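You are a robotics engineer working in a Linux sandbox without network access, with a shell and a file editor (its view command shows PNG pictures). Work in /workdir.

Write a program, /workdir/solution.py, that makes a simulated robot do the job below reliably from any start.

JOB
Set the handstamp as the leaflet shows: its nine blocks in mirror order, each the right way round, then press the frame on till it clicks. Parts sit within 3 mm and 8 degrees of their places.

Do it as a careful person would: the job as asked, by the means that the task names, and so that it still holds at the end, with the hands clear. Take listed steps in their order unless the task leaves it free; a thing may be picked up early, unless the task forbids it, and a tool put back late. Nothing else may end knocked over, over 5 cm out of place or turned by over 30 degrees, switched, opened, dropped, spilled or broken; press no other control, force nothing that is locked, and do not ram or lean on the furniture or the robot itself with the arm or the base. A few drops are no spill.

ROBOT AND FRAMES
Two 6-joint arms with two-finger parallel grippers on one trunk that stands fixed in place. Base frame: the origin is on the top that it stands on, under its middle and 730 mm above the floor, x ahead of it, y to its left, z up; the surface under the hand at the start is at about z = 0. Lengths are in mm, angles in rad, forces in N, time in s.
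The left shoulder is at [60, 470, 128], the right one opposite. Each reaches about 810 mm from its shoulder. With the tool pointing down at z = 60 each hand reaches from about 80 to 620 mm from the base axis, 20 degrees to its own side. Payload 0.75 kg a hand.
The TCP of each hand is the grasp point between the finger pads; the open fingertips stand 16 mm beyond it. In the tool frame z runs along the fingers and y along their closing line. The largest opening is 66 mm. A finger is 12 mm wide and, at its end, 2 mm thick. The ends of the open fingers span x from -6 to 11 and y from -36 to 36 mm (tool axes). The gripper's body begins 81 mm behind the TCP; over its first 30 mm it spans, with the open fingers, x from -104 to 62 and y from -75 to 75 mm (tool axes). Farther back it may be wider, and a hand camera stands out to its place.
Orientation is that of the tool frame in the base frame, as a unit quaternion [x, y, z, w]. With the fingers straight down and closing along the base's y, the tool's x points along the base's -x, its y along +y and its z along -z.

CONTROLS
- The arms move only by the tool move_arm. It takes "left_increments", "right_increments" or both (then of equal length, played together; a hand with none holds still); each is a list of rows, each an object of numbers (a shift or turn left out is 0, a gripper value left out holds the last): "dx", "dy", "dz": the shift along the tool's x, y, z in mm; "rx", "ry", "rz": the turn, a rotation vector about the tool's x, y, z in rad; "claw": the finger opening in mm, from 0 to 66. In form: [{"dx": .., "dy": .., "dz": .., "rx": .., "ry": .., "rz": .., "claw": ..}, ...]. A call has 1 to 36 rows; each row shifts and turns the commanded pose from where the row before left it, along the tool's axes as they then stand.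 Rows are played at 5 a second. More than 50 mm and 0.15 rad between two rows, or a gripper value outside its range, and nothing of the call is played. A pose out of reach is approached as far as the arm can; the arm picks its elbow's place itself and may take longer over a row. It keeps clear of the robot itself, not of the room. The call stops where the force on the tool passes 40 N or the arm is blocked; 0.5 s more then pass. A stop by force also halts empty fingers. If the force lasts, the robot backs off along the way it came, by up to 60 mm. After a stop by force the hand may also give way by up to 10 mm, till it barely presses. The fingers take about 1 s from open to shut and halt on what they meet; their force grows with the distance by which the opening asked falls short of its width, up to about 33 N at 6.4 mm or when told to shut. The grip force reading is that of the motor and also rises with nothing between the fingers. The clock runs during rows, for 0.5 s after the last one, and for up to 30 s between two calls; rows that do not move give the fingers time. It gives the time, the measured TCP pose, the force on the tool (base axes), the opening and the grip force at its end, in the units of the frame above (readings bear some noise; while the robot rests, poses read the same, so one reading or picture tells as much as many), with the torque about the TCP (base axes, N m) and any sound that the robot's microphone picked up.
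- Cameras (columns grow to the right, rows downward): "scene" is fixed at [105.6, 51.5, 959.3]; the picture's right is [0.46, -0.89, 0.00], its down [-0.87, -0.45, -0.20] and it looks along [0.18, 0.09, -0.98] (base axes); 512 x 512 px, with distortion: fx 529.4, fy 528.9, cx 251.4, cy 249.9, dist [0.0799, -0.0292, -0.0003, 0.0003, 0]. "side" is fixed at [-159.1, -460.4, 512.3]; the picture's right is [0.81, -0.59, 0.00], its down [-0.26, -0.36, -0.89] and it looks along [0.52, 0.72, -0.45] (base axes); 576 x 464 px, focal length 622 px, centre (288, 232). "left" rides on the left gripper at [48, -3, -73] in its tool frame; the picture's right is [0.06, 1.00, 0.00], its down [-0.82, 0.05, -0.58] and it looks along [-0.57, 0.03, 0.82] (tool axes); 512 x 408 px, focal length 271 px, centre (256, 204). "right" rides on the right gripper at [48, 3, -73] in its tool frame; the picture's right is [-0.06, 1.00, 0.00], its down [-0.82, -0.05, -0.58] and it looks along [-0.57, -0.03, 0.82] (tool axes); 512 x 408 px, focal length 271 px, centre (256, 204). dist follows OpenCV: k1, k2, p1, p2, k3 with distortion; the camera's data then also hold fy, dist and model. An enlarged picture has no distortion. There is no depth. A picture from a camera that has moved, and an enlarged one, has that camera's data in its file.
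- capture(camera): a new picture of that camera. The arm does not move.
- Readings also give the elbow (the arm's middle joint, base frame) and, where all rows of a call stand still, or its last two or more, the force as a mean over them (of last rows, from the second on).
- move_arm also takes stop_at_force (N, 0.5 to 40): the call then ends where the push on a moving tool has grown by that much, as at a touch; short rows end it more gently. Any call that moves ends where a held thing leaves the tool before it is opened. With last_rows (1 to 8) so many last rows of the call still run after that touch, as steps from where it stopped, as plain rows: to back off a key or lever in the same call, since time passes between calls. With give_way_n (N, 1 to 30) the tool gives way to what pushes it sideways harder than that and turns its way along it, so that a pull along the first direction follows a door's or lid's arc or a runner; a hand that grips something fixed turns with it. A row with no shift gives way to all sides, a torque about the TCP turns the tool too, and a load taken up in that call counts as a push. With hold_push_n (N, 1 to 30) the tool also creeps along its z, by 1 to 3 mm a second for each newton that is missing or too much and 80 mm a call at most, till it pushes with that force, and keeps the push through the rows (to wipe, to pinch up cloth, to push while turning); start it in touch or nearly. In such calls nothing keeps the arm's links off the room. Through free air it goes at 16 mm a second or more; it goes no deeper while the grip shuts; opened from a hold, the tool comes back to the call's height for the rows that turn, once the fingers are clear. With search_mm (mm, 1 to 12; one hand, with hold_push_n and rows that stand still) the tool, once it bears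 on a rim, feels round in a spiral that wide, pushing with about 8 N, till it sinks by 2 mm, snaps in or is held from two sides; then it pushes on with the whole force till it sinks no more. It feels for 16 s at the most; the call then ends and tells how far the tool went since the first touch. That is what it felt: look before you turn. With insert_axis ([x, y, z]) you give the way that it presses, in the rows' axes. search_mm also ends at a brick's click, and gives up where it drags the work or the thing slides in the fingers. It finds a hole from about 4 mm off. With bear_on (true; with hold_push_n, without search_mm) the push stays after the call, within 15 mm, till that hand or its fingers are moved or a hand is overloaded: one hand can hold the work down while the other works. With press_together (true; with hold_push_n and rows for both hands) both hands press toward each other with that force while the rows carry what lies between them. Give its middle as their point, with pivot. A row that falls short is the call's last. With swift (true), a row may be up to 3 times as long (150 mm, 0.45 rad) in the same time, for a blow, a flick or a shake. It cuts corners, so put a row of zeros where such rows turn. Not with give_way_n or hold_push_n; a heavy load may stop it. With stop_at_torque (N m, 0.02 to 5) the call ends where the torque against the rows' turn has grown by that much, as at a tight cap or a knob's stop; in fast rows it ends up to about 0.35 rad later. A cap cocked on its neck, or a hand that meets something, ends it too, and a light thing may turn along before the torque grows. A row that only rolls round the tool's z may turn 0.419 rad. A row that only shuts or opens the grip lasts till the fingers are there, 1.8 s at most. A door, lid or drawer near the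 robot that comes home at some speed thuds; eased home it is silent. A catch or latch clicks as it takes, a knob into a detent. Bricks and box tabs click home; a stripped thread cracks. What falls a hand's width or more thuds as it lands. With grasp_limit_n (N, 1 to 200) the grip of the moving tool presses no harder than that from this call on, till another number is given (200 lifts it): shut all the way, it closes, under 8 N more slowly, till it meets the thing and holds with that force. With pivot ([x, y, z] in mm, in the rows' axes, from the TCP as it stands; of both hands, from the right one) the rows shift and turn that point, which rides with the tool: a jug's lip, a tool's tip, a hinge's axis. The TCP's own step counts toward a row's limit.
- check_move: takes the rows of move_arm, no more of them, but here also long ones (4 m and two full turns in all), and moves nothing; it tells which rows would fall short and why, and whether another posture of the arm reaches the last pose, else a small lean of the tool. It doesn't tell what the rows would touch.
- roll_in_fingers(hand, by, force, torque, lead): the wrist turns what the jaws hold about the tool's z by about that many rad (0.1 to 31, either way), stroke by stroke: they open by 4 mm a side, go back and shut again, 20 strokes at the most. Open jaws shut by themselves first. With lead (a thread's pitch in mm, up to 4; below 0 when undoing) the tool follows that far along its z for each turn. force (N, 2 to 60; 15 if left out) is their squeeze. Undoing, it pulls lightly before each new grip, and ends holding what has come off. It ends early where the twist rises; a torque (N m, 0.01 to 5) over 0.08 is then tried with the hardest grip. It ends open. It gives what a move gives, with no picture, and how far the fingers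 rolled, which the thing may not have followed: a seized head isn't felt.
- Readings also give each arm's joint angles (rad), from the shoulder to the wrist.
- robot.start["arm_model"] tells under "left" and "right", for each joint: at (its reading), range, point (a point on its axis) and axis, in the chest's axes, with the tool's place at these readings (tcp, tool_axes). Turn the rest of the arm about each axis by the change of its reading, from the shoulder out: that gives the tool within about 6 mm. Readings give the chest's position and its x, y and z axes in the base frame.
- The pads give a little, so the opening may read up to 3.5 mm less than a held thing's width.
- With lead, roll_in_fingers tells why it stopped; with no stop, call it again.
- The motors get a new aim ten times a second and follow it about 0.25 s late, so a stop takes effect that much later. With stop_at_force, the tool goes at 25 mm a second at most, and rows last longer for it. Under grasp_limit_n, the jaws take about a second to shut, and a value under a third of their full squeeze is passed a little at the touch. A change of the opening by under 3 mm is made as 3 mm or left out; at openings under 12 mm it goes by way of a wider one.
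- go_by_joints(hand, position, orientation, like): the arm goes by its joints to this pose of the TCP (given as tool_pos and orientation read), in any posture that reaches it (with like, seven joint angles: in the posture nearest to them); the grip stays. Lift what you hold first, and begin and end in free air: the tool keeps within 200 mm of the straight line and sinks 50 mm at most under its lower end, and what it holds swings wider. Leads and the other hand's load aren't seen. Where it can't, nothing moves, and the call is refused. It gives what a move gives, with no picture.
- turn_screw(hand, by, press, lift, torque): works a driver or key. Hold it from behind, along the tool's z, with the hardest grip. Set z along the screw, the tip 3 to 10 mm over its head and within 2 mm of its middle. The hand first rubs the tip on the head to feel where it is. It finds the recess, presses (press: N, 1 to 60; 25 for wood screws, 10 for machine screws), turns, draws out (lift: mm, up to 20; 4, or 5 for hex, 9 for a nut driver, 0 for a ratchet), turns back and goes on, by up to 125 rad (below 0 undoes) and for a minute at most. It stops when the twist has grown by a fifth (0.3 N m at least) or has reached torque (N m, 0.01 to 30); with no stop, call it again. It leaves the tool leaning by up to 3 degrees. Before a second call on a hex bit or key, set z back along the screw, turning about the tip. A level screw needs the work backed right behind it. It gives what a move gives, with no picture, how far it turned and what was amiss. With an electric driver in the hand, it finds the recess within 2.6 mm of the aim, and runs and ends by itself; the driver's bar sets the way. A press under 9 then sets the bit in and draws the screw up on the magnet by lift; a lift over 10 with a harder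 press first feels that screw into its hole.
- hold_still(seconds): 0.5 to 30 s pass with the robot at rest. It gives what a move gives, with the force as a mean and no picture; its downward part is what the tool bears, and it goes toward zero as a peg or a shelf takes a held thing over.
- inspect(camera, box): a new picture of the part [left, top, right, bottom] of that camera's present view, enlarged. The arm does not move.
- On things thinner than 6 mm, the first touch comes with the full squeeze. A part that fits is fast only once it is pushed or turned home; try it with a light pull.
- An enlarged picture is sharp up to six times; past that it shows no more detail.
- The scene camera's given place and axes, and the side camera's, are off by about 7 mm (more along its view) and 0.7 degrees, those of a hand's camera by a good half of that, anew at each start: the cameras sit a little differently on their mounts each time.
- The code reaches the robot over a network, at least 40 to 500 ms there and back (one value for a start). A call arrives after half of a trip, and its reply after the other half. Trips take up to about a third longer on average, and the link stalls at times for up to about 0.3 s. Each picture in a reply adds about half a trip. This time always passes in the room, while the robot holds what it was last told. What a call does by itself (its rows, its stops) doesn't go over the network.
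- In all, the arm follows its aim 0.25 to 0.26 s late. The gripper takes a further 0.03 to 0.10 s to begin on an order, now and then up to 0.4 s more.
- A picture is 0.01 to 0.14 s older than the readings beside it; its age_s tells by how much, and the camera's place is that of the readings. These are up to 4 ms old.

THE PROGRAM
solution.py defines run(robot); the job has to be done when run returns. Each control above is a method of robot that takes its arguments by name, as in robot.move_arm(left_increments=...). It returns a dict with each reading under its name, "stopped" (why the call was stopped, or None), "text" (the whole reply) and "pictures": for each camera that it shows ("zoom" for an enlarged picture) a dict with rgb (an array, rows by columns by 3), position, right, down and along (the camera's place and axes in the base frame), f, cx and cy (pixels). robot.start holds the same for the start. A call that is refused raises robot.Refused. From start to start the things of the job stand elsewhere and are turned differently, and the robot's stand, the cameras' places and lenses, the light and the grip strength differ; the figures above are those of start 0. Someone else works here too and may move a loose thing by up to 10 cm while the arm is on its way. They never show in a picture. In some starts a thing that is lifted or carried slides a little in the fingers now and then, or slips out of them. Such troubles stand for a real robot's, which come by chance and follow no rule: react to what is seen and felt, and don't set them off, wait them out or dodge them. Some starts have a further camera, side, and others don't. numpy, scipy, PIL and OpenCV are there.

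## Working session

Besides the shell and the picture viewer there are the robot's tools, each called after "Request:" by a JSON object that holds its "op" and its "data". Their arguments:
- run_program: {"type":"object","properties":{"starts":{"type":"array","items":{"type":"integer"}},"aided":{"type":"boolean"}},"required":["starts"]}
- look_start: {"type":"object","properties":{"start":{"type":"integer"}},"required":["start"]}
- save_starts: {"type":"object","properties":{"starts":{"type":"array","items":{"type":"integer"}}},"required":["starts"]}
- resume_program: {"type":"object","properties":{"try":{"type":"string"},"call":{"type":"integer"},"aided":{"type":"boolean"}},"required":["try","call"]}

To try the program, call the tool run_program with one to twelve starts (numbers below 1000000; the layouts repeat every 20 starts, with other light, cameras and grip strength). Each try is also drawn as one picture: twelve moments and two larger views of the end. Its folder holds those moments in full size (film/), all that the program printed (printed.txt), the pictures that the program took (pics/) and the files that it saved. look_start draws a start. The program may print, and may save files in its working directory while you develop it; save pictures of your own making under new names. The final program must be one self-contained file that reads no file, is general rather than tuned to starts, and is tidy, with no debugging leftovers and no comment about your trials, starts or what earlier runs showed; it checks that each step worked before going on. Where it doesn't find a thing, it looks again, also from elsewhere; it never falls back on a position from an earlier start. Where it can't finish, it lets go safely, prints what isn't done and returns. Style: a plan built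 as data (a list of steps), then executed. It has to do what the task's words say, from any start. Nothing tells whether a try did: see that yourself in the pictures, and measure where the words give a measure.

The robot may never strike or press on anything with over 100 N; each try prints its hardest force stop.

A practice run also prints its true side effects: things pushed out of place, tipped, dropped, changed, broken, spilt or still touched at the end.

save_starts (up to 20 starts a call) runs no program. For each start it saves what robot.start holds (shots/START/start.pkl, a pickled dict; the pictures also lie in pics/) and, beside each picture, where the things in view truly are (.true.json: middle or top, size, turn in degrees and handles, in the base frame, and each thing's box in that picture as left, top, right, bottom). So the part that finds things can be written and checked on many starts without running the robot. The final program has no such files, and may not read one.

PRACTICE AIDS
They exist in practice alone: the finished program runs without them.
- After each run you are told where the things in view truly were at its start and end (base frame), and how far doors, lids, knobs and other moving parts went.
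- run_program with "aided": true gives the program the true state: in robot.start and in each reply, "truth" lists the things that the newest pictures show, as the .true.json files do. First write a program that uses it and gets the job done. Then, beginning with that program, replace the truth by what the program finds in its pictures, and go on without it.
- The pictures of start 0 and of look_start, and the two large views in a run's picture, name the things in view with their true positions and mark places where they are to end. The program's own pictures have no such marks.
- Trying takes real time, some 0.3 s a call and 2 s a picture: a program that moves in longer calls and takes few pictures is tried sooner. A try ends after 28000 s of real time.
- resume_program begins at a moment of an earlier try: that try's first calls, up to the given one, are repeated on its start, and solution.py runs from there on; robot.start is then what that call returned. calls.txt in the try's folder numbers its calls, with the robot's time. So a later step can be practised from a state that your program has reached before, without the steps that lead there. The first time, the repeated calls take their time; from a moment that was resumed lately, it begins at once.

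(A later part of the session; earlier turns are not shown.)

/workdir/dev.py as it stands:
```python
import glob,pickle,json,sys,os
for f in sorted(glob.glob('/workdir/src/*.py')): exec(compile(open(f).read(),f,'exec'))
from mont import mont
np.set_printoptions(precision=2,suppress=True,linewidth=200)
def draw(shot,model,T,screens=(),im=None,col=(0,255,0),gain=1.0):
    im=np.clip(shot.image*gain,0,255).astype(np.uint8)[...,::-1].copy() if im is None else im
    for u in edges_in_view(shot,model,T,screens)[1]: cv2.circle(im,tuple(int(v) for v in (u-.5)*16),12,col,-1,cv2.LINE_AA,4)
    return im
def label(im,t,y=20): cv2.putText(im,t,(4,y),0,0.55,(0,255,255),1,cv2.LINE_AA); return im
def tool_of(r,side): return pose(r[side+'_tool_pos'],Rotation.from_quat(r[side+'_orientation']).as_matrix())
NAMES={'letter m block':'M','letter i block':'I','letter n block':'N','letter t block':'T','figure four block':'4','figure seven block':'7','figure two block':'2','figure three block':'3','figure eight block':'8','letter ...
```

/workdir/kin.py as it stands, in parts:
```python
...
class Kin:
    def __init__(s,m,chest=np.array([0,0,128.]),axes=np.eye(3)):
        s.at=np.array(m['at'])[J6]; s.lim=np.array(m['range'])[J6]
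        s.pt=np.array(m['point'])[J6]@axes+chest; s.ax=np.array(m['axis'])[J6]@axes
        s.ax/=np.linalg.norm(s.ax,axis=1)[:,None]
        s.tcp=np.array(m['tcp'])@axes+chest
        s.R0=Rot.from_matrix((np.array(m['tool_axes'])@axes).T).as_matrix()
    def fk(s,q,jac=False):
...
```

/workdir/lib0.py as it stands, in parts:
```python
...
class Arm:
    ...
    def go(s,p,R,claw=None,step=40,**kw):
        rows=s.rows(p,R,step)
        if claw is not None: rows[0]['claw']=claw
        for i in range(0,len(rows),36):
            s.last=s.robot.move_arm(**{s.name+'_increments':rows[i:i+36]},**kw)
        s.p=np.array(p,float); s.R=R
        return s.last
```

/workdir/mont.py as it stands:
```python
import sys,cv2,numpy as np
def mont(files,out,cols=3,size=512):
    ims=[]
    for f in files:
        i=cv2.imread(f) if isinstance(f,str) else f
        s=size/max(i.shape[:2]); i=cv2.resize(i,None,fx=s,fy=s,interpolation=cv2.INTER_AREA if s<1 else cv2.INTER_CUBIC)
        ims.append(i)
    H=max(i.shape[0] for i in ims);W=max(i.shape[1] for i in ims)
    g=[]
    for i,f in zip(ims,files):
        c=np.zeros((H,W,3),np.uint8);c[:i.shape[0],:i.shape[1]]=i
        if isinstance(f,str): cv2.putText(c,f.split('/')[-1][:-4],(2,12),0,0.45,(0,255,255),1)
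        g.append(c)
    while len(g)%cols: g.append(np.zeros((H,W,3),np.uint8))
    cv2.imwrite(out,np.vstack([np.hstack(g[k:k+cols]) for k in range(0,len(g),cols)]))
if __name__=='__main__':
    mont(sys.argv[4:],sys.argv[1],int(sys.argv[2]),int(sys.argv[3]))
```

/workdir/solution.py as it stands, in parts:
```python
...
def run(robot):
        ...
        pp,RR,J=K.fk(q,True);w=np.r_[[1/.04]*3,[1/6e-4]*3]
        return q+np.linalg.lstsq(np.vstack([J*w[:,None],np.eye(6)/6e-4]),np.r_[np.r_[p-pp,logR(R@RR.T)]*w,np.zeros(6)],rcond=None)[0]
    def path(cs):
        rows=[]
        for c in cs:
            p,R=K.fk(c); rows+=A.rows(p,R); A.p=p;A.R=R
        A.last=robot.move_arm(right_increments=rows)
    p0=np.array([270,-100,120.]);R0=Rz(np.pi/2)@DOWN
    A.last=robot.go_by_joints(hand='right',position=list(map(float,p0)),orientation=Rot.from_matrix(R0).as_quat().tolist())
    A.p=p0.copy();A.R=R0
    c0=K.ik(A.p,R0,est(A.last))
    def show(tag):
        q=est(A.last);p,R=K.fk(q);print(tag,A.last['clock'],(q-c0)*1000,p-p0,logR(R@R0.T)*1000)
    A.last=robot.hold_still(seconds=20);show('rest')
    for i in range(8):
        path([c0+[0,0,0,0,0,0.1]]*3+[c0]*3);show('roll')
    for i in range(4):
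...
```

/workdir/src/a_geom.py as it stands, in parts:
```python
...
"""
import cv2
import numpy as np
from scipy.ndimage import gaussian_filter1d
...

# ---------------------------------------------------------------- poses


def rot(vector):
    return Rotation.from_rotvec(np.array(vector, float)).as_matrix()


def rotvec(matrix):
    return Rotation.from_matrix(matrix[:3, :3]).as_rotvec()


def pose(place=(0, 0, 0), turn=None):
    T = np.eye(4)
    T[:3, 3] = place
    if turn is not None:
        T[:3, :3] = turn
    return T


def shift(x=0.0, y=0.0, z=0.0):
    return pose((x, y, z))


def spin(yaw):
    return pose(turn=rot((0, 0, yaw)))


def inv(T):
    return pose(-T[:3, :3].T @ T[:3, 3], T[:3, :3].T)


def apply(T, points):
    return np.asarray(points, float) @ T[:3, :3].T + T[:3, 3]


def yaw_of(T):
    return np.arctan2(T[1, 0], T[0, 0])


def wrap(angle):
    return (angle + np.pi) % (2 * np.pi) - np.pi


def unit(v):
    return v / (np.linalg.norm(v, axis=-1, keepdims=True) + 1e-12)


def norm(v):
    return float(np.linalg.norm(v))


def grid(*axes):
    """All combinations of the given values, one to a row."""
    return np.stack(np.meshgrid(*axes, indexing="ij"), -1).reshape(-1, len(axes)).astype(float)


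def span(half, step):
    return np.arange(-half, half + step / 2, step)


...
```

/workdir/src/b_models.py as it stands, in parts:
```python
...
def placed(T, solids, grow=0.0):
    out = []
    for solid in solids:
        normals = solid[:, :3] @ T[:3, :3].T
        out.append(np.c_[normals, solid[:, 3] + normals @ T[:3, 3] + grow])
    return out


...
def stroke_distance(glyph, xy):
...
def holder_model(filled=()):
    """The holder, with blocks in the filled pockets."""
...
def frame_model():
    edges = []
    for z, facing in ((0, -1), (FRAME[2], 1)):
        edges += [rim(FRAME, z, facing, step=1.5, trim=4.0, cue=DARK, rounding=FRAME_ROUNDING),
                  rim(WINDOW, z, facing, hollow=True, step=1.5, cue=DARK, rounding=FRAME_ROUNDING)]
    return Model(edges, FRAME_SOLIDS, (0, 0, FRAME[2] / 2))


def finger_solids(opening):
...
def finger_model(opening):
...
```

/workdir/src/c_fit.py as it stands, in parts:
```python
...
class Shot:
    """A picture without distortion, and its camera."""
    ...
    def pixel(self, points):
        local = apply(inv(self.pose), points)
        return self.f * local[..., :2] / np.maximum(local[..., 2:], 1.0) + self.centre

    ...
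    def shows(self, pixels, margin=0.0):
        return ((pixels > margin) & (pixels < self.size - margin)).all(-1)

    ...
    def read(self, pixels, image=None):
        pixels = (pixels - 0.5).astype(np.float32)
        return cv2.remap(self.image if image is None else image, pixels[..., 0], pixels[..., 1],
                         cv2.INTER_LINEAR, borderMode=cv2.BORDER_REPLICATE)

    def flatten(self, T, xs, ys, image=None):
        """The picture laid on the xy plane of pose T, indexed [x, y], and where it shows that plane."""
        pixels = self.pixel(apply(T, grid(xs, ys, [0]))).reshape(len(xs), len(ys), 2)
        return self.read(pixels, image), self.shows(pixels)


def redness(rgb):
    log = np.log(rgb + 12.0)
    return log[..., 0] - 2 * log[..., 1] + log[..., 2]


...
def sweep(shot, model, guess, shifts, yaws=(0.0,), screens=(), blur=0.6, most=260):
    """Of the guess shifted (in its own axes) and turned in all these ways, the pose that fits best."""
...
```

View /workdir/v/a.png

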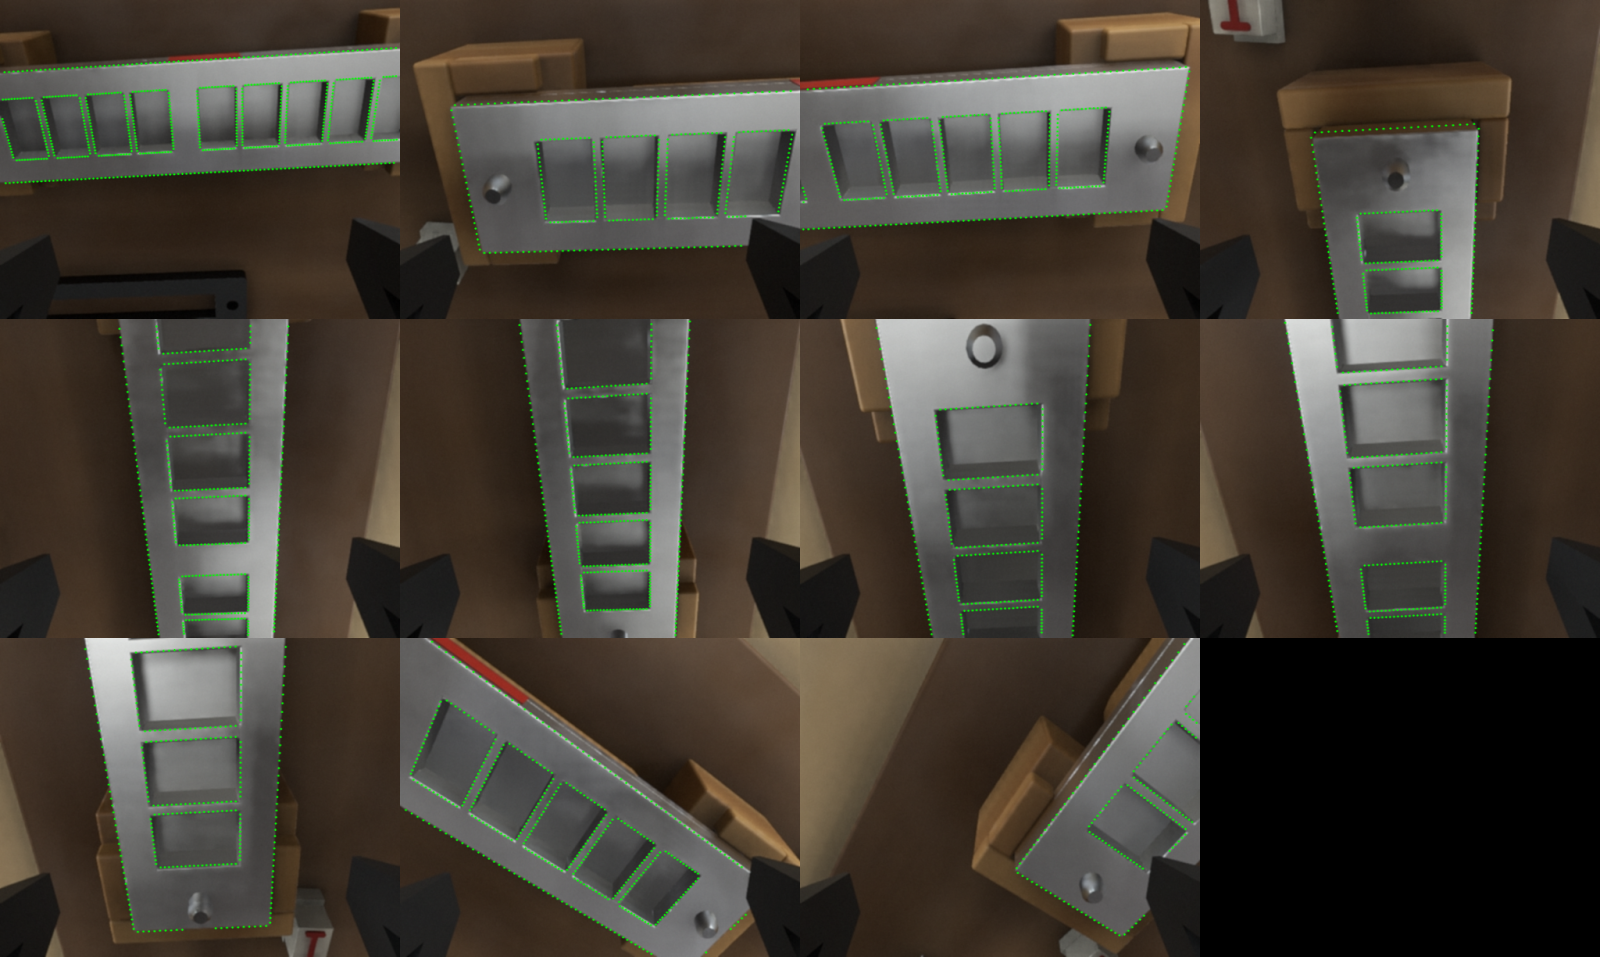

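```bash
cd /workdir && python3 - <<'E'
exec(open('/workdir/dev.py').read())
st=pickle.load(open('shots/0/start.pkl','rb'))
for s in('left','right'):
    print(s,{k:np.round(v,3).tolist() for k,v in st['arm_model'][s].items() if k in('at','range','point','axis')})
print([k for k in st.keys()], st['pictures']['scene'].keys())
for k in range(20):
    T={}
    for f in glob.glob(f'shots/{k}/pics/*.true.json'):
        for t in json.load(open(f))['things']: T[t['name']]=t
    h=T['type holder']['centre'];L=T.get('handstamp leaflet');fr=T.get('retaining frame')
    a=np.radians(L['yaw']);n=np.array([-np.sin(a),np.cos(a)]);
    if n[0]<0:n=-n
    front=n@L['centre'][:2]-L['size'][1]/2
    B={NAMES[n_]:t for n_,t in T.items() if n_ in NAMES}
    d=min((front-n@t['centre'][:2],g) for g,t in B.items() if g not in 'KA6')
    near=min(min(np.hypot(t['centre'][0]-60,abs(t['centre'][1])-470) for t in B.values()),999)
    far=max((np.hypot(t['centre'][0]-60,abs(t['centre'][1])-470),g) for g,t in B.items() if g not in 'KA6')
    c=np.array(fr['centre'][:2]);
    print(k,h[:2],len(B),'leaf',L['centre'][:2],L['yaw'],L['size'],'gap %.0f %s'%d,'near %.0f'%near,'far %.0f %s'%far,'frame',fr['centre'][:2],fr['yaw'],'d %.0f'%np.hypot(c[0]-60,abs(c[1])-470),'gap %.0f'%(front-n@c))
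E
```

```text
left {'at': [0.59, -0.026, 0.0, 1.443, 0.001, 1.735, 0.591], 'range': [[-3.054, 3.054], [-1.815, 1.222], [0.0, 0.0], [0.035, 3.107], [-3.054, 3.054], [-1.833, 2.199], [-3.054, 3.054]], 'point': [[60.0, 470.0, -48.0], [60.0, 470.0, 0.0], [60.0, 470.0, 0.0], [102.9, 441.2, 301.5], [267.1, 331.2, 332.1], [349.2, 276.2, 347.5], [348.2, 276.7, 242.7]], 'axis': [[0.0, 0.0, -1.0], [0.557, 0.831, 0.0], [0.0, 0.0, 0.0], [0.557, 0.831, 0.0], [-0.821, 0.55, -0.153], [0.557, 0.831, -0.001], [0.009, -0.005, 1.0]]}
right {'at': [0.948, 0.564, 0.0, 0.691, 0.0, 1.902, 0.945], 'range': [[-3.054, 3.054], [-1.815, 1.222], [0.0, 0.0], [0.035, 3.107], [-3.054, 3.054], [-1.833, 2.199], [-3.054, 3.054]], 'point': [[60.0, -470.0, -48.0], [60.0, -470.0, 0.0], [60.0, -470.0, 0.0], [182.9, -298.9, 221.7], [293.8, -144.5, 283.9], [349.3, -67.3, 315.0], [348.3, -68.6, 210.2]], 'axis': [[0.0, 0.0, 1.0], [-0.812, 0.583, 0.0], [0.0, 0.0, 0.0], [-0.812, 0.583, 0.0], [0.554, 0.772, 0.311], [-0.812, 0.583, 0.0], [-0.009, -0.012, -1.0]]}
['stopped', 'text', 'clock', 'left_tool_pos', 'left_orientation', 'left_ft_force', 'left_ft_torque', 'left_grip_width', 'left_finger_force', 'left_joint angles', 'left_elbow', 'right_tool_pos', 'right_orientation', 'right_ft_force', 'right_ft_torque', 'right_grip_width', 'right_finger_force', 'right_joint angles', 'right_elbow', 'chest position', 'chest axes', 'pictures', 'arm_model'] dict_keys(['position', 'right', 'down', 'along', 'f', 'cx', 'cy', 'fy', 'dist', 'model', 'age_s', 'rgb'])
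0 [270.0, 90.0] 12 leaf [614.0, 107.0] -93.0 [420.0, 193.0, 265.0] gap 142 M near 229 far 535 I frame [420.0, 35.0] -114.0 d 565 gap 93
1 [270.0, -60.0] 12 leaf [589.0, -163.0] -90.0 [420.0, 193.0, 265.0] gap 86 M near 246 far 504 3 frame [397.0, -133.0] 94.0 d 477 gap 96
2 [220.0, 40.0] 12 leaf [556.0, -36.0] -84.0 [420.0, 193.0, 265.0] gap 146 M near 223 far 441 I frame [328.0, -31.0] 90.0 d 514 gap 130
3 [220.0, -10.0] 12 leaf [560.0, 5.0] -87.0 [420.0, 193.0, 265.0] gap 156 M near 247 far 468 3 frame [344.0, -84.0] -101.0 d 479 gap 124
4 [170.0, -10.0] 12 leaf [514.0, -96.0] -93.0 [420.0, 193.0, 265.0] gap 113 M near 221 far 391 3 frame [302.0, 24.0] -68.0 d 507 gap 121
5 [220.0, 40.0] 12 leaf [530.0, -32.0] -88.0 [420.0, 193.0, 265.0] gap 119 M near 223 far 436 3 frame [328.0, -42.0] 89.0 d 505 gap 106
6 [270.0, -60.0] 12 leaf [591.0, -19.0] -93.0 [420.0, 193.0, 265.0] gap 161 4 near 246 far 460 3 frame [407.0, -120.0] 65.0 d 493 gap 82
7 [220.0, -10.0] 12 leaf [554.0, 80.0] -93.0 [420.0, 193.0, 265.0] gap 158 M near 235 far 404 3 frame [336.0, -19.0] -45.0 d 529 gap 116
8 [270.0, -60.0] 12 leaf [621.0, -144.0] -93.0 [420.0, 193.0, 265.0] gap 139 M near 246 far 472 7 frame [388.0, -74.0] -30.0 d 514 gap 140
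9 [220.0, -10.0] 12 leaf [537.0, 66.0] -92.0 [420.0, 193.0, 265.0] gap 96 I near 247 far 452 I frame [378.0, 15.0] -77.0 d 555 gap 61
10 [220.0, -60.0] 12 leaf [567.0, -159.0] -90.0 [420.0, 193.0, 265.0] gap 140 M near 209 far 426 I frame [358.0, 3.0] -114.0 d 554 gap 112
11 [220.0, -10.0] 12 leaf [560.0, 71.0] -95.0 [420.0, 193.0, 265.0] gap 113 I near 247 far 445 I frame [381.0, 9.0] -102.0 d 562 gap 76
12 [220.0, -60.0] 12 leaf [563.0, -119.0] -92.0 [420.0, 193.0, 265.0] gap 123 M near 209 far 450 M frame [309.0, -25.0] 105.0 d 510 gap 161
13 [270.0, -110.0] 12 leaf [626.0, -159.0] -91.0 [420.0, 193.0, 265.0] gap 105 M near 219 far 549 M frame [411.0, -79.0] 97.0 d 525 gap 120
14 [220.0, -10.0] 12 leaf [572.0, -34.0] -90.0 [420.0, 193.0, 265.0] gap 146 M near 247 far 419 I frame [379.0, 63.0] 74.0 d 517 gap 96
15 [220.0, -10.0] 12 leaf [542.0, -147.0] -90.0 [420.0, 193.0, 265.0] gap 80 M near 247 far 486 3 frame [365.0, -44.0] 59.0 d 524 gap 80
16 [270.0, -10.0] 12 leaf [615.0, -66.0] -89.0 [420.0, 193.0, 265.0] gap 141 M near 279 far 524 3 frame [409.0, -68.0] 85.0 d 532 gap 110
17 [270.0, -60.0] 12 leaf [579.0, -59.0] -90.0 [420.0, 193.0, 265.0] gap 102 M near 246 far 494 3 frame [416.0, 2.0] 89.0 d 588 gap 66
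18 [220.0, -10.0] 12 leaf [573.0, -49.0] -90.0 [420.0, 193.0, 265.0] gap 126 M near 232 far 433 I frame [360.0, 10.0] -100.0 d 549 gap 116
19 [170.0, -10.0] 12 leaf [516.0, 99.0] -94.0 [420.0, 193.0, 265.0] gap 142 M near 221 far 378 M frame [260.0, -10.0] -90.0 d 502 gap 151
```

```bash
cd /workdir && cat > src/d_arm.py <<'E'
# ---------------------------------------------------------------- the robot


class Link:
    """Calls the robot's controls and keeps the newest readings."""

    def __init__(self, robot):
        self.robot, self.readings = robot, robot.start

    def call(self, control, **arguments):
        self.readings = getattr(self.robot, control)(**arguments)
        return self.readings


class Camera:
    """A camera whose pictures come with a corrected pose."""

    def __init__(self, robot, name):
        self.robot, self.name = robot, name
        self.first = Shot(robot.start["pictures"][name])
        self.correction = np.eye(4)

    def take(self, box=None):
        box = (0, 0, *self.first.size) if box is None else box
        shot = Shot(self.robot.inspect(camera=self.name, box=[int(v) for v in box])["pictures"]["zoom"])
        shot.pose = shot.pose @ self.correction
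        return shot

    def zoom(self, points, at=None):
        """An enlarged picture of these points, for the camera standing at that pose."""
        view = copy.copy(self.first)
        view.pose = self.first.pose @ self.correction if at is None else at
        pixels = view.pixel(points).clip(0, view.size)
        low, high = pixels.min(0), pixels.max(0)
        size = np.round(view.size * ((high - low + 6) / view.size).max().clip(0.17, 1.0))
        corner = np.round((low + high - size) / 2).clip(0, view.size - size)
        return self.take((*corner, *(corner + size)))


class Chain:
    """The kinematics of one arm."""

    JOINTS = [0, 1, 3, 4, 5, 6]

    def __init__(self, start, side):
        model = start["arm_model"][side]
        chest = pose(start["chest position"], np.transpose(start["chest axes"]))
        self.zero, self.limits = (np.array(model[key])[self.JOINTS] for key in ("at", "range"))
        self.points = apply(chest, model["point"])[self.JOINTS]
        self.axes = unit(np.array(model["axis"])[self.JOINTS] @ chest[:3, :3].T)
        self.tool = chest @ pose(model["tcp"], Rotation.from_matrix(np.transpose(model["tool_axes"])).as_matrix())
        self.shoulder = self.points[1]

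    def forward(self, joints):
        """The tool's pose, and its rates of shift and turn for each joint."""
        T, axes, points = np.eye(4), [], []
        for axis, point, turn in zip(self.axes, self.points, Rotation.from_rotvec(
                self.axes * (joints - self.zero)[:, None]).as_matrix()):
            axes.append(T[:3, :3] @ axis)
            points.append(apply(T, point))
            T = T @ pose(point - turn @ point, turn)
        T = T @ self.tool
        return T, np.vstack([np.cross(axes, T[:3, 3] - points).T, np.transpose(axes)])

    def inverse(self, goal, joints):
        """The joints nearest to the given ones that reach the goal, or None."""
        for _ in range(40):
            T, rates = self.forward(joints)
            step = np.linalg.lstsq(rates, gap(T, goal), rcond=None)[0]
            joints = joints + step * min(1.0, 0.3 / (abs(step).max() + 1e-12))
            joints[2] = max(joints[2], 0.1)
            if abs(step).max() < 1e-6:
                return joints
        return None

    def posture(self, goal):
        """The joints for a hand that points about downward, or None where the arm cannot stand so."""
        out = goal[:2, 3] - self.shoulder[:2]
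        joints = self.inverse(goal, np.array([np.arctan2(out[1], out[0]) * self.axes[0, 2], 0.3, 1.0, 0, 1.8, 0]))
        if joints is None:
            return None
        joints[5] = wrap(joints[5])
        inside = (joints > self.limits[:, 0] + 0.03) & (joints < self.limits[:, 1] - 0.03)
        return joints if inside.all() and joints[2] > 0.32 else None


class Arm:
    """One arm with its gripper and camera.

    Each joint follows its command only once that leads by some amount, which differs with the
    direction. The arm learns these leads as it moves, and adds them to its commands.
    """

    SIDEWAYS = np.array([True, False, False, True, False, True])

    def __init__(self, link, side):
        self.link, self.side = link, side
        self.chain = Chain(link.readings, side)
        self.camera = Camera(link.robot, side)
        self.mount = inv(self.tool) @ self.camera.first.pose
        slack, sag = np.array([4, 18, 10, 5, 7, 5]) / 1000, np.array([0, 14, 8, 0, 0, 0]) / 1000
        self.leads = np.array([-slack - sag, slack - sag])
        self.command = None

    def reading(self, name):
        return self.link.readings[f"{self.side}_{name}"]

    @property
    def tool(self):
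        return pose(self.reading("tool_pos"), Rotation.from_quat(self.reading("orientation")).as_matrix())

    @property
    def opening(self):
        return self.reading("grip_width")

    @property
    def joints(self):
        """The joint angles, made finer with the help of the tool's pose."""
        joints = np.array(self.reading("joint angles"))[Chain.JOINTS]
        T, rates = self.chain.forward(joints)
        weight = np.repeat([0.015, 1.0], 3)
        return joints + np.linalg.lstsq(np.vstack([rates * weight[:, None], np.eye(6)]),
                                        np.r_[gap(T, self.tool) * weight, np.zeros(6)], rcond=None)[0]

    def look(self, points=None):
        return self.camera.take() if points is None else self.camera.zoom(points, self.tool @ self.mount)

    def tool_in(self, shot):
        return shot.pose @ inv(self.mount)

    def fingers_in(self, shot):
        return placed(self.tool_in(shot), finger_solids(self.opening), 0.7)

    def anchor(self, goal):
        """Sets the command outright, so that it is known again."""
        self.link.call("go_by_joints", hand=self.side, position=goal[:3, 3].tolist(),
                       orientation=Rotation.from_matrix(goal[:3, :3]).as_quat().tolist())
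        self.command = goal

    def play(self, commands, claw=None, **options):
        """Commands these poses, a row for each where the limits allow; tells whether all were played."""
        rows = []
        for goal in commands:
            way = gap(self.command, goal)
            count = int(max(norm(way[:3]) / 48, norm(way[3:]) / 0.145)) + 1
            for _ in range(count):
                step = (way / count).reshape(2, 3)
                rows.append(dict(zip(("dx", "dy", "dz", "rx", "ry", "rz"), (step @ self.command[:3, :3]).ravel().tolist())))
                self.command = pose(self.command[:3, 3] + step[0], rot(step[1]) @ self.command[:3, :3])
        if claw is not None:
            rows[0]["claw"] = float(claw)
        for first in range(0, len(rows), 36):
            reply = self.link.call("move_arm", **{f"{self.side}_increments": rows[first:first + 36]}, **options)
            if reply["stopped"]:
                self.anchor(shift(z=10) @ self.tool)
                return False
        return True

    def lead(self, ways):
        return self.leads.mean(0) + ways * (self.leads[1] - self.leads[0]) / 2

    def follow(self, path, claw=None, learn=True):
        """Moves the joints along a path. Those that move the tool sideways are left free of pull at its end."""
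        ways = np.sign(np.diff(path, axis=0)) * (abs(path[-1] - path[0]) > 0.0015)
        commands = [path[0] + self.lead(0.8 * ways[0])]
        commands += [joints + self.lead(way) for joints, way in zip(path[1:], ways)]
        commands += [commands[-1], path[-1] + self.lead(ways[-1] * ~self.SIDEWAYS)]
        if not self.play([self.chain.forward(c)[0] for c in commands], claw):
            return False
        if learn:
            miss = (path[-1] - self.joints).clip(-0.012, 0.012)
            for joint in np.flatnonzero(ways[-1] * (path[-1] - path[0]) > 0.004):
                self.leads[int(ways[-1, joint] > 0), joint] += 0.7 * miss[joint]
        return True

    def move(self, goal, claw=None, pace=35.0, learn=True):
        """Goes in a straight line to the goal, by so many mm a row."""
        first, start = self.joints, self.tool
        last = self.chain.inverse(goal, first) if norm(gap(start, goal)[3:]) < 0.2 else self.chain.posture(goal)
        if last is None:
            raise Setback("a place is out of reach")
        way = goal[:3, 3] - start[:3, 3]
        count = int(1.3 * max(norm(way) / pace, abs(last - first)[[0, 5]].sum() / 0.14)) + 2
        path = [first]
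        for t in np.arange(1, count) / count:
            t -= 0.3 * np.sin(2 * np.pi * t) / (2 * np.pi)
            between = first + t * (last - first)
            T = pose(start[:3, 3] + t * way, self.chain.forward(between)[0][:3, :3])
            joints = self.chain.inverse(T, between)
            path.append(between if joints is None else joints)
        return self.follow(np.array(path + [last]), claw, learn)

    def approach(self, goal, height=10.0):
        """Comes down onto the goal, with every joint arriving from the same side each time."""
        last = self.chain.inverse(goal, self.joints)
        above = self.chain.inverse(shift(z=height) @ goal, self.joints)
        if last is None or above is None:
            raise Setback("a place is out of reach")
        ways = np.where(self.SIDEWAYS, 1.0, np.sign(last - above))
        first = last - ways * np.maximum(abs(last - above), 0.007)
        self.follow(np.linspace(self.joints, first, 4))
        return self.follow(np.linspace(self.joints, last, 5))

    def sink(self, depth, pace=2.5):
        """Carries on straight down after an approach."""
        return self.play([shift(z=-d) @ self.command for d in np.linspace(0, depth, int(depth / pace) + 2)[1:]])

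    def rise(self, height, pace=8.0, learn=True):
        return self.move(shift(z=height) @ self.tool, pace=pace, learn=learn)

    def grip(self, opening, force=200.0):
        self.play([self.command] * 4, opening, grasp_limit_n=force)

    def find_fingers(self):
        """Corrects the camera's pose so that the fingers show where the readings put them."""
        shot = self.look(apply(self.tool, grid((-12, 14), (-30, 30), (-6, TIP_Z))))
        tool, model = self.tool_in(shot), finger_model(self.opening)
        rough, _ = sweep(shot, model, tool, grid(span(13, 1), span(11, 1), span(12, 2)))
        seen = fit([shot], model, tool, (5, 5, 5, 0.007, 0.007, 0.007), (2.5, 1.5, 0.8, 0.5), start=rough)
        if seen.found > 0.8:
            self.camera.correction = self.camera.correction @ inv(shot.pose) @ tool @ inv(seen.pose) @ shot.pose
        return seen.found > 0.8
E
python3 - <<'E'
s=open('/workdir/src/a_geom.py').read()
s=s.replace('import cv2\n','import copy\n\nimport cv2\n')
s=s.replace('''def yaw_of(T):''','''def gap(T, goal):
    """The shift and the turn, in base axes, that bring a pose to the goal."""
    return np.r_[goal[:3, 3] - T[:3, 3], rotvec(goal[:3, :3] @ T[:3, :3].T)]


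def yaw_of(T):''')
s=s.replace('''# ---------------------------------------------------------------- poses
''','''
class Setback(Exception):
    """A step did not work out."""


# ---------------------------------------------------------------- poses
''')
open('/workdir/src/a_geom.py','w').write(s)
E
cat > src/e_find.py <<'E'
# ---------------------------------------------------------------- finding the parts


def turned(xy, yaw):
    return xy @ rot((0, 0, yaw))[:2, :2]


def inside(xy, half):
    return (abs(xy[..., 0]) < half[0]) & (abs(xy[..., 1]) < half[1])


def likeliest(shot, image, plane, halves, marked, unmarked, count):
    """The level poses at which the image is highest on a marked shape, compared to an unmarked one."""
    step = 2.0
    xs, ys = span(halves[0], step), span(halves[1], step)
    flat, seen = shot.flatten(plane, xs, ys, image)
    flat[~seen] = np.median(flat)
    xy, yaws = grid(span(110, step), span(110, step)).reshape(111, 111, 2), np.arange(60) * np.pi / 60
    best, best_yaw = np.full(flat.shape, -np.inf), np.zeros(flat.shape)
    for yaw in yaws:
        def mean(shape):
            mask = shape(turned(xy, yaw)).astype(np.float32)
            return cv2.filter2D(flat, -1, mask / mask.sum(), borderType=cv2.BORDER_REPLICATE)

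        score = mean(marked) - np.max([mean(shape) for shape in unmarked], 0)
        best_yaw[score > best] = yaw
        best = np.maximum(best, score)
    poses = []
    for _ in range(count):
        i, j = np.unravel_index(best.argmax(), best.shape)
        poses.append(plane @ shift(xs[i], ys[j]) @ spin(best_yaw[i, j]))
        best[max(i - 15, 0):i + 16, max(j - 15, 0):j + 16] = -np.inf
    return poses


def beside(half, near, far):
    """The two strips along the long sides of a bar, and the two patches beyond its ends."""
    middle, width = (near + far) / 2, (far - near) / 2
    strips = [lambda p, s=s: inside(p - (0, s * (half[1] + middle)), (half[0], width)) for s in (1, -1)]
    return strips, lambda p: inside(abs(p) - (half[0] + middle, 0), (width, half[1]))


def holder_candidates(shot):
    grey = np.log(shot.image[..., 2] + 12) - np.log(shot.image[..., 0] + 12) + 0.5 * np.log(shot.image[..., 2] + 12)
    strips, ends = beside(HOLDER, 3, 12)
    return likeliest(shot, grey, shift(280, 0, HOLDER_Z), (260, 360), lambda p: inside(p, HOLDER),
                     [lambda p: strips[0](p) | ends(p), lambda p: strips[1](p) | ends(p)], 4)


def frame_candidates(shot, plane, halves):
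    dark = -np.log(shot.image[..., 0].clip(max=np.percentile(shot.image[..., 0], 45)) + 12)
    strips, ends = beside(FRAME, 2, 9)
    return likeliest(shot, dark, plane, halves, lambda p: inside(p, FRAME) & ~inside(p, WINDOW),
                     [lambda p, s=s: s(p) | ends(p) | inside(p, np.subtract(WINDOW, 3)) for s in strips], 4)


def standardised(rows):
    return unit(rows - rows.mean(-1, keepdims=True)).astype(np.float32)


class GlyphReader:
    """Finds upright blocks in a picture by the red glyphs on their pale tops."""

    STEP = 0.5

    def __init__(self):
        self.patch = grid(span(9, self.STEP), span(9, self.STEP))
        self.patch = self.patch[np.linalg.norm(self.patch, axis=1) < 9]
        self.kinds = [(glyph, yaw) for glyph in GLYPHS for yaw in np.arange(72) * np.pi / 36]
        self.templates = standardised(np.array([
            (0.5 + (STROKE - stroke_distance(glyph, turned(self.patch, yaw))) / 0.8).clip(0, 1)
            for glyph, yaw in self.kinds]))

    def read(self, shot, plane, halves):
        """Each glyph's best (score, block pose) within so many mm of a pose at the height of the soles."""
        plane = plane @ shift(z=GLYPH_TOP - 0.4)
        xs, ys = span(halves[0], self.STEP), span(halves[1], self.STEP)
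        log = np.log(shot.image + 12)
        red = np.minimum(redness(shot.image), 2 * (log[..., 0] - log[..., 1])).clip(0)
        flat, seen = shot.flatten(plane, xs, ys, red)
        blobs = cv2.GaussianBlur((flat - np.median(flat[seen]) - 0.2).clip(0) * seen, (0, 0), 4 / self.STEP)
        peaks = np.argwhere((blobs == cv2.dilate(blobs, np.ones((25, 25)))) & (blobs > 0.012))
        shifts, found = grid(span(3.5, 0.5), span(3.5, 0.5)), {}
        for i, j in peaks[np.argsort(-blobs[tuple(peaks.T)])[:30]]:
            places = (xs[i], ys[j]) + shifts
            pixels = shot.pixel(apply(plane, np.pad(places[:, None] + self.patch, ((0, 0), (0, 0), (0, 1)))))
            if not shot.shows(pixels[len(shifts) // 2]).all():
                continue
            scores = standardised(shot.read(pixels, red)) @ self.templates.T
            place, kind = np.unravel_index(scores.argmax(), scores.shape)
            glyph, yaw = self.kinds[kind]
            if scores.max() > found.get(glyph, (0.6,))[0]:
                found[glyph] = (scores.max(), plane @ shift(*places[place], 0.4 - GLYPH_TOP) @ spin(yaw))
        return found
E
cat > t_find.py <<'E'
exec(open('dev.py').read())
import time
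ims=[]
for k in range(20):
    st=pickle.load(open(f'shots/{k}/start.pkl','rb'));p=st['pictures']['scene']
    K=np.array([[p['f'],0,p['cx']-.5],[0,p['fy'],p['cy']-.5],[0,0,1]]);K2=K.copy();K2[1,1]=p['f']
    p['rgb']=cv2.undistort(p['rgb'],K,np.array(p['dist']),None,K2);s=Shot(p)
    T={t['name']:t for f in glob.glob(f'shots/{k}/pics/*.true.json') for t in json.load(open(f))['things']}
    t0=time.time();c=holder_candidates(s);h=T['type holder']['centre']
    d=[round(norm(x[:2,3]-h[:2])) for x in c]
    H=c[int(np.argmin(d))];H=H if H[1,0]<0 else H@spin(np.pi)
    f=frame_candidates(s,H@shift(0,60,19-60),(400,160));fr=T['retaining frame']
    print(k,d,round(np.degrees(yaw_of(H))),[round(norm(x[:2,3]-fr['centre'][:2])) for x in f],round(np.degrees(yaw_of(f[0]))-fr['yaw'])%180,round(time.time()-t0,1))
    im=s.image.astype(np.uint8)[...,::-1].copy()
    draw(s,holder_model(),c[0],im=im);draw(s,frame_model(),f[0]@shift(z=-8),im=im,col=(255,0,255));ims.append(label(im,str(k)))
mont(ims,'v/a.png',5,380)
E
python3 t_find.py
```

```text
0 [8, 24, 40, 138] -90 [7, 309, 42, 339] 0 1.8
1 [4, 38, 132, 32] -90 [1, 115, 33, 31] 179 1.7
2 [2, 129, 30, 34] -90 [354, 374, 5, 342] 90 1.7
3 [7, 36, 29, 144] -90 [4, 32, 97, 34] 179 1.8
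4 [6, 36, 28, 68] -90 [10, 430, 436, 40] 179 1.7
5 [14, 137, 43, 25] -90 [315, 326, 305, 344] 91 1.6
6 [13, 21, 44, 76] -90 [17, 61, 29, 105] 1 1.6
7 [6, 35, 31, 126] -90 [394, 402, 397, 10] 51 1.7
8 [4, 132, 34, 32] -90 [3, 429, 347, 56] 3 1.6
9 [6, 35, 30, 66] -90 [422, 395, 386, 364] 95 1.6
10 [4, 30, 34, 124] -90 [10, 33, 39, 92] 0 1.7
11 [7, 29, 36, 60] -90 [6, 27, 38, 60] 0 1.6
12 [10, 135, 39, 27] -90 [11, 22, 44, 78] 0 1.6
13 [12, 44, 20, 52] -90 [434, 417, 430, 428] 101 1.7
14 [13, 41, 26, 56] -90 [10, 43, 35, 121] 1 1.7
15 [19, 49, 19, 148] -90 [22, 46, 53, 84] 178 1.6
16 [11, 41, 25, 72] -90 [8, 56, 201, 88] 179 1.6
17 [14, 45, 22, 142] -90 [12, 52, 28, 60] 1 1.7
18 [8, 24, 40, 56] -90 [11, 402, 401, 32] 1 1.8
19 [10, 142, 39, 27] -90 [380, 386, 392, 379] 90 1.7
```

View /workdir/v/a.png

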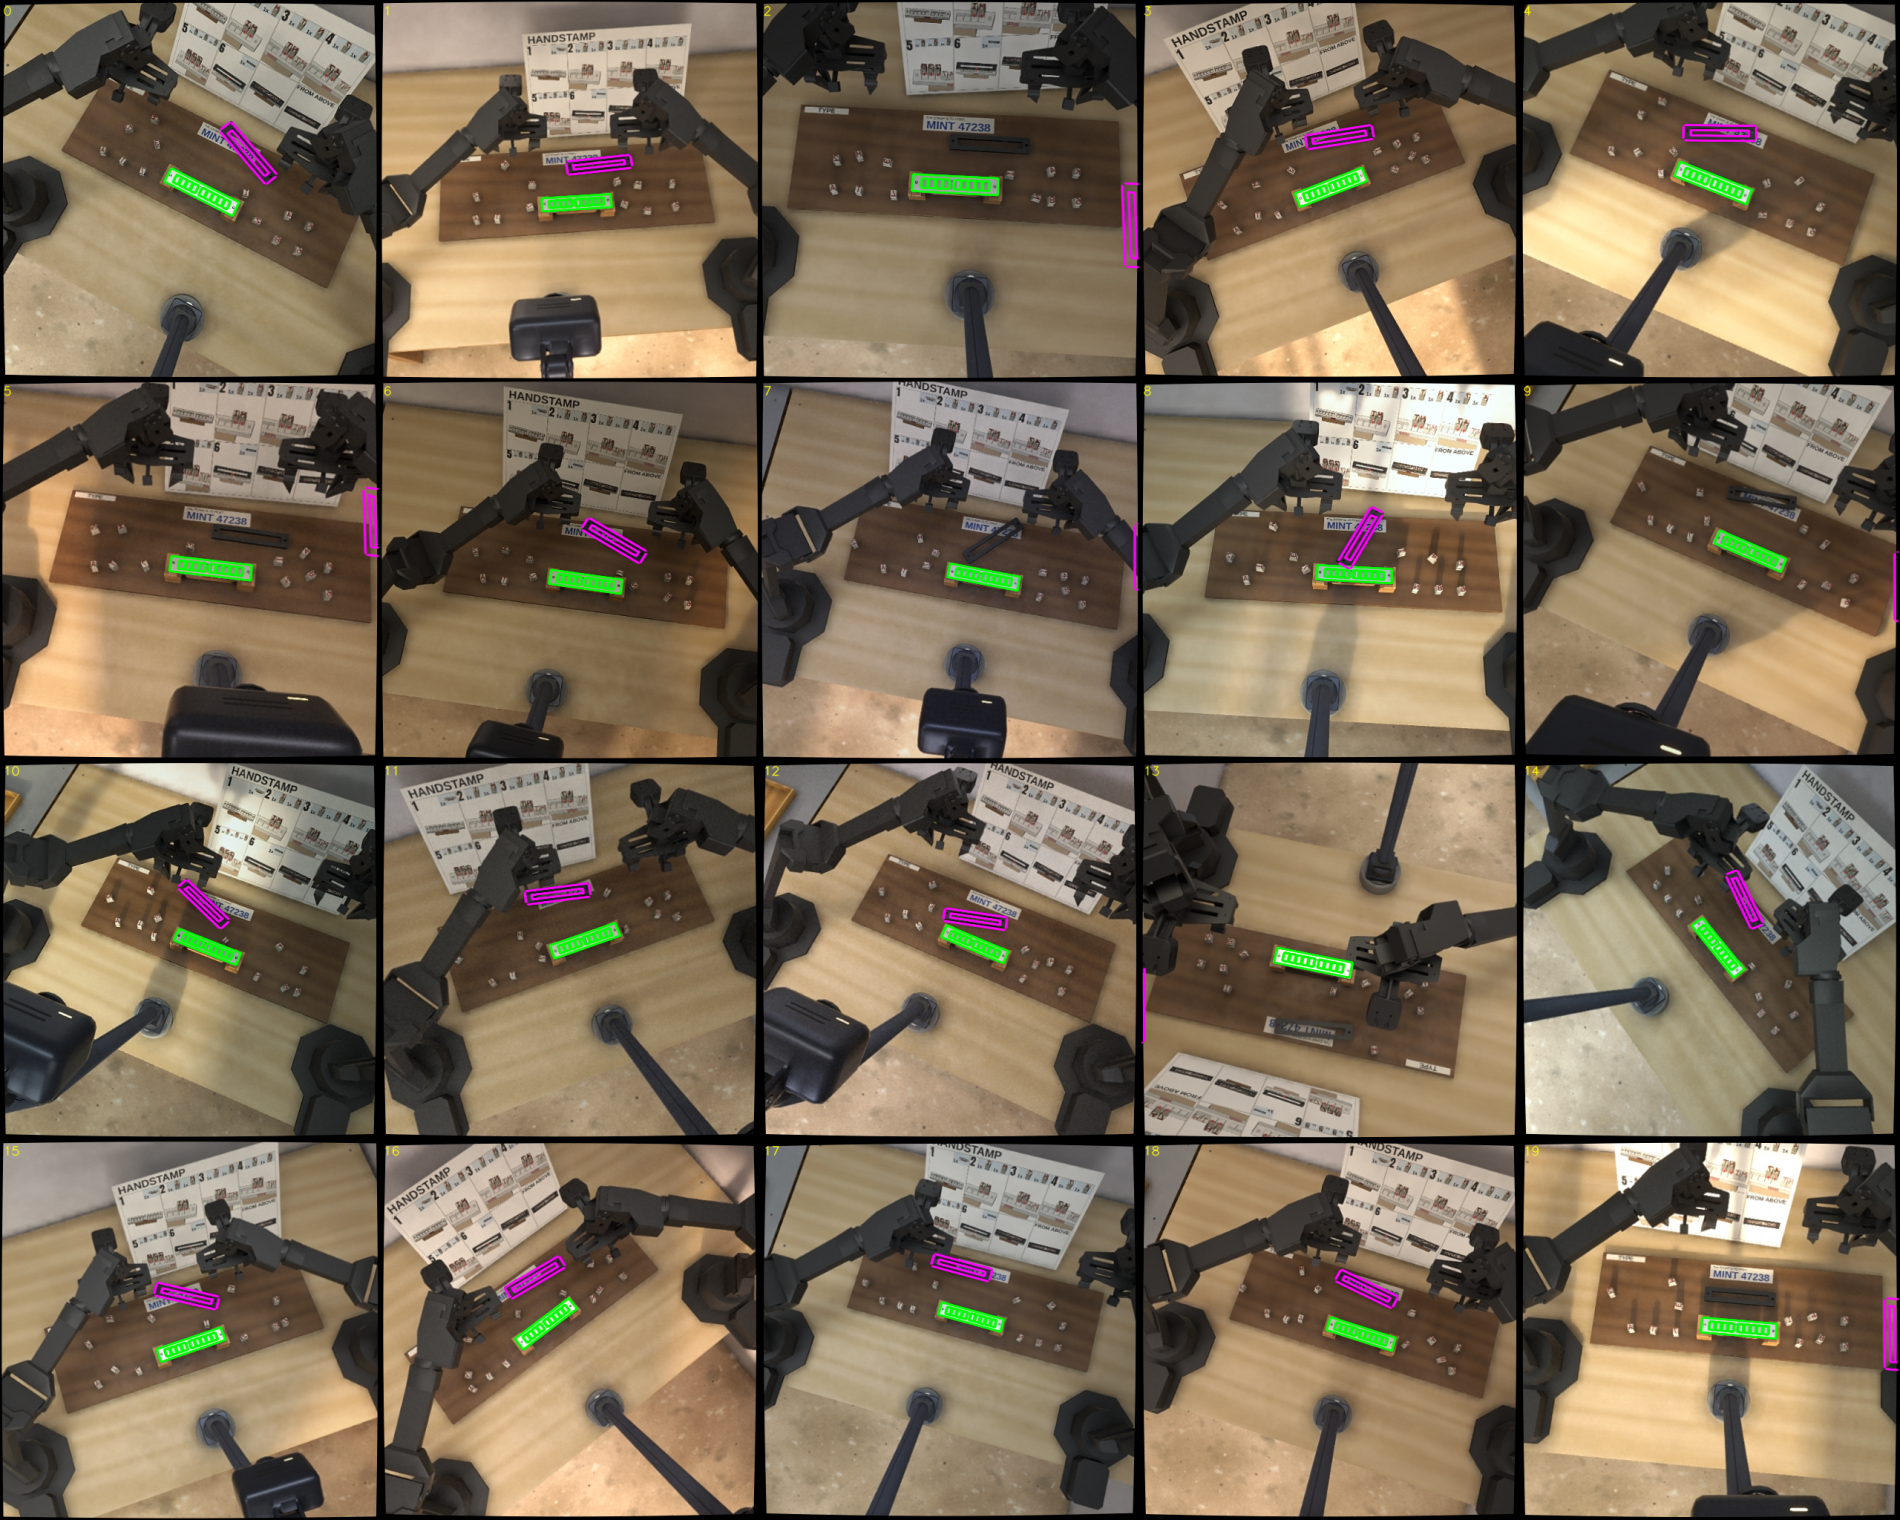

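```bash
cd /workdir && python3 - <<'E'
exec(open('/workdir/dev.py').read())
out,truth=pickle.load(open('/workdir/runs/006_start2/views.pkl','rb'))
g=lambda tag:[label(np.clip(Shot(r['pictures'][list(r['pictures'])[0]]).image*1.5,0,255).astype(np.uint8)[...,::-1].copy(),t+str(i)) for i,(t,r) in enumerate(out) if t==tag]
mont(g('side')+g('sidez'),'/workdir/v/a.png',4,480)
E
```

```text
(no output)
```

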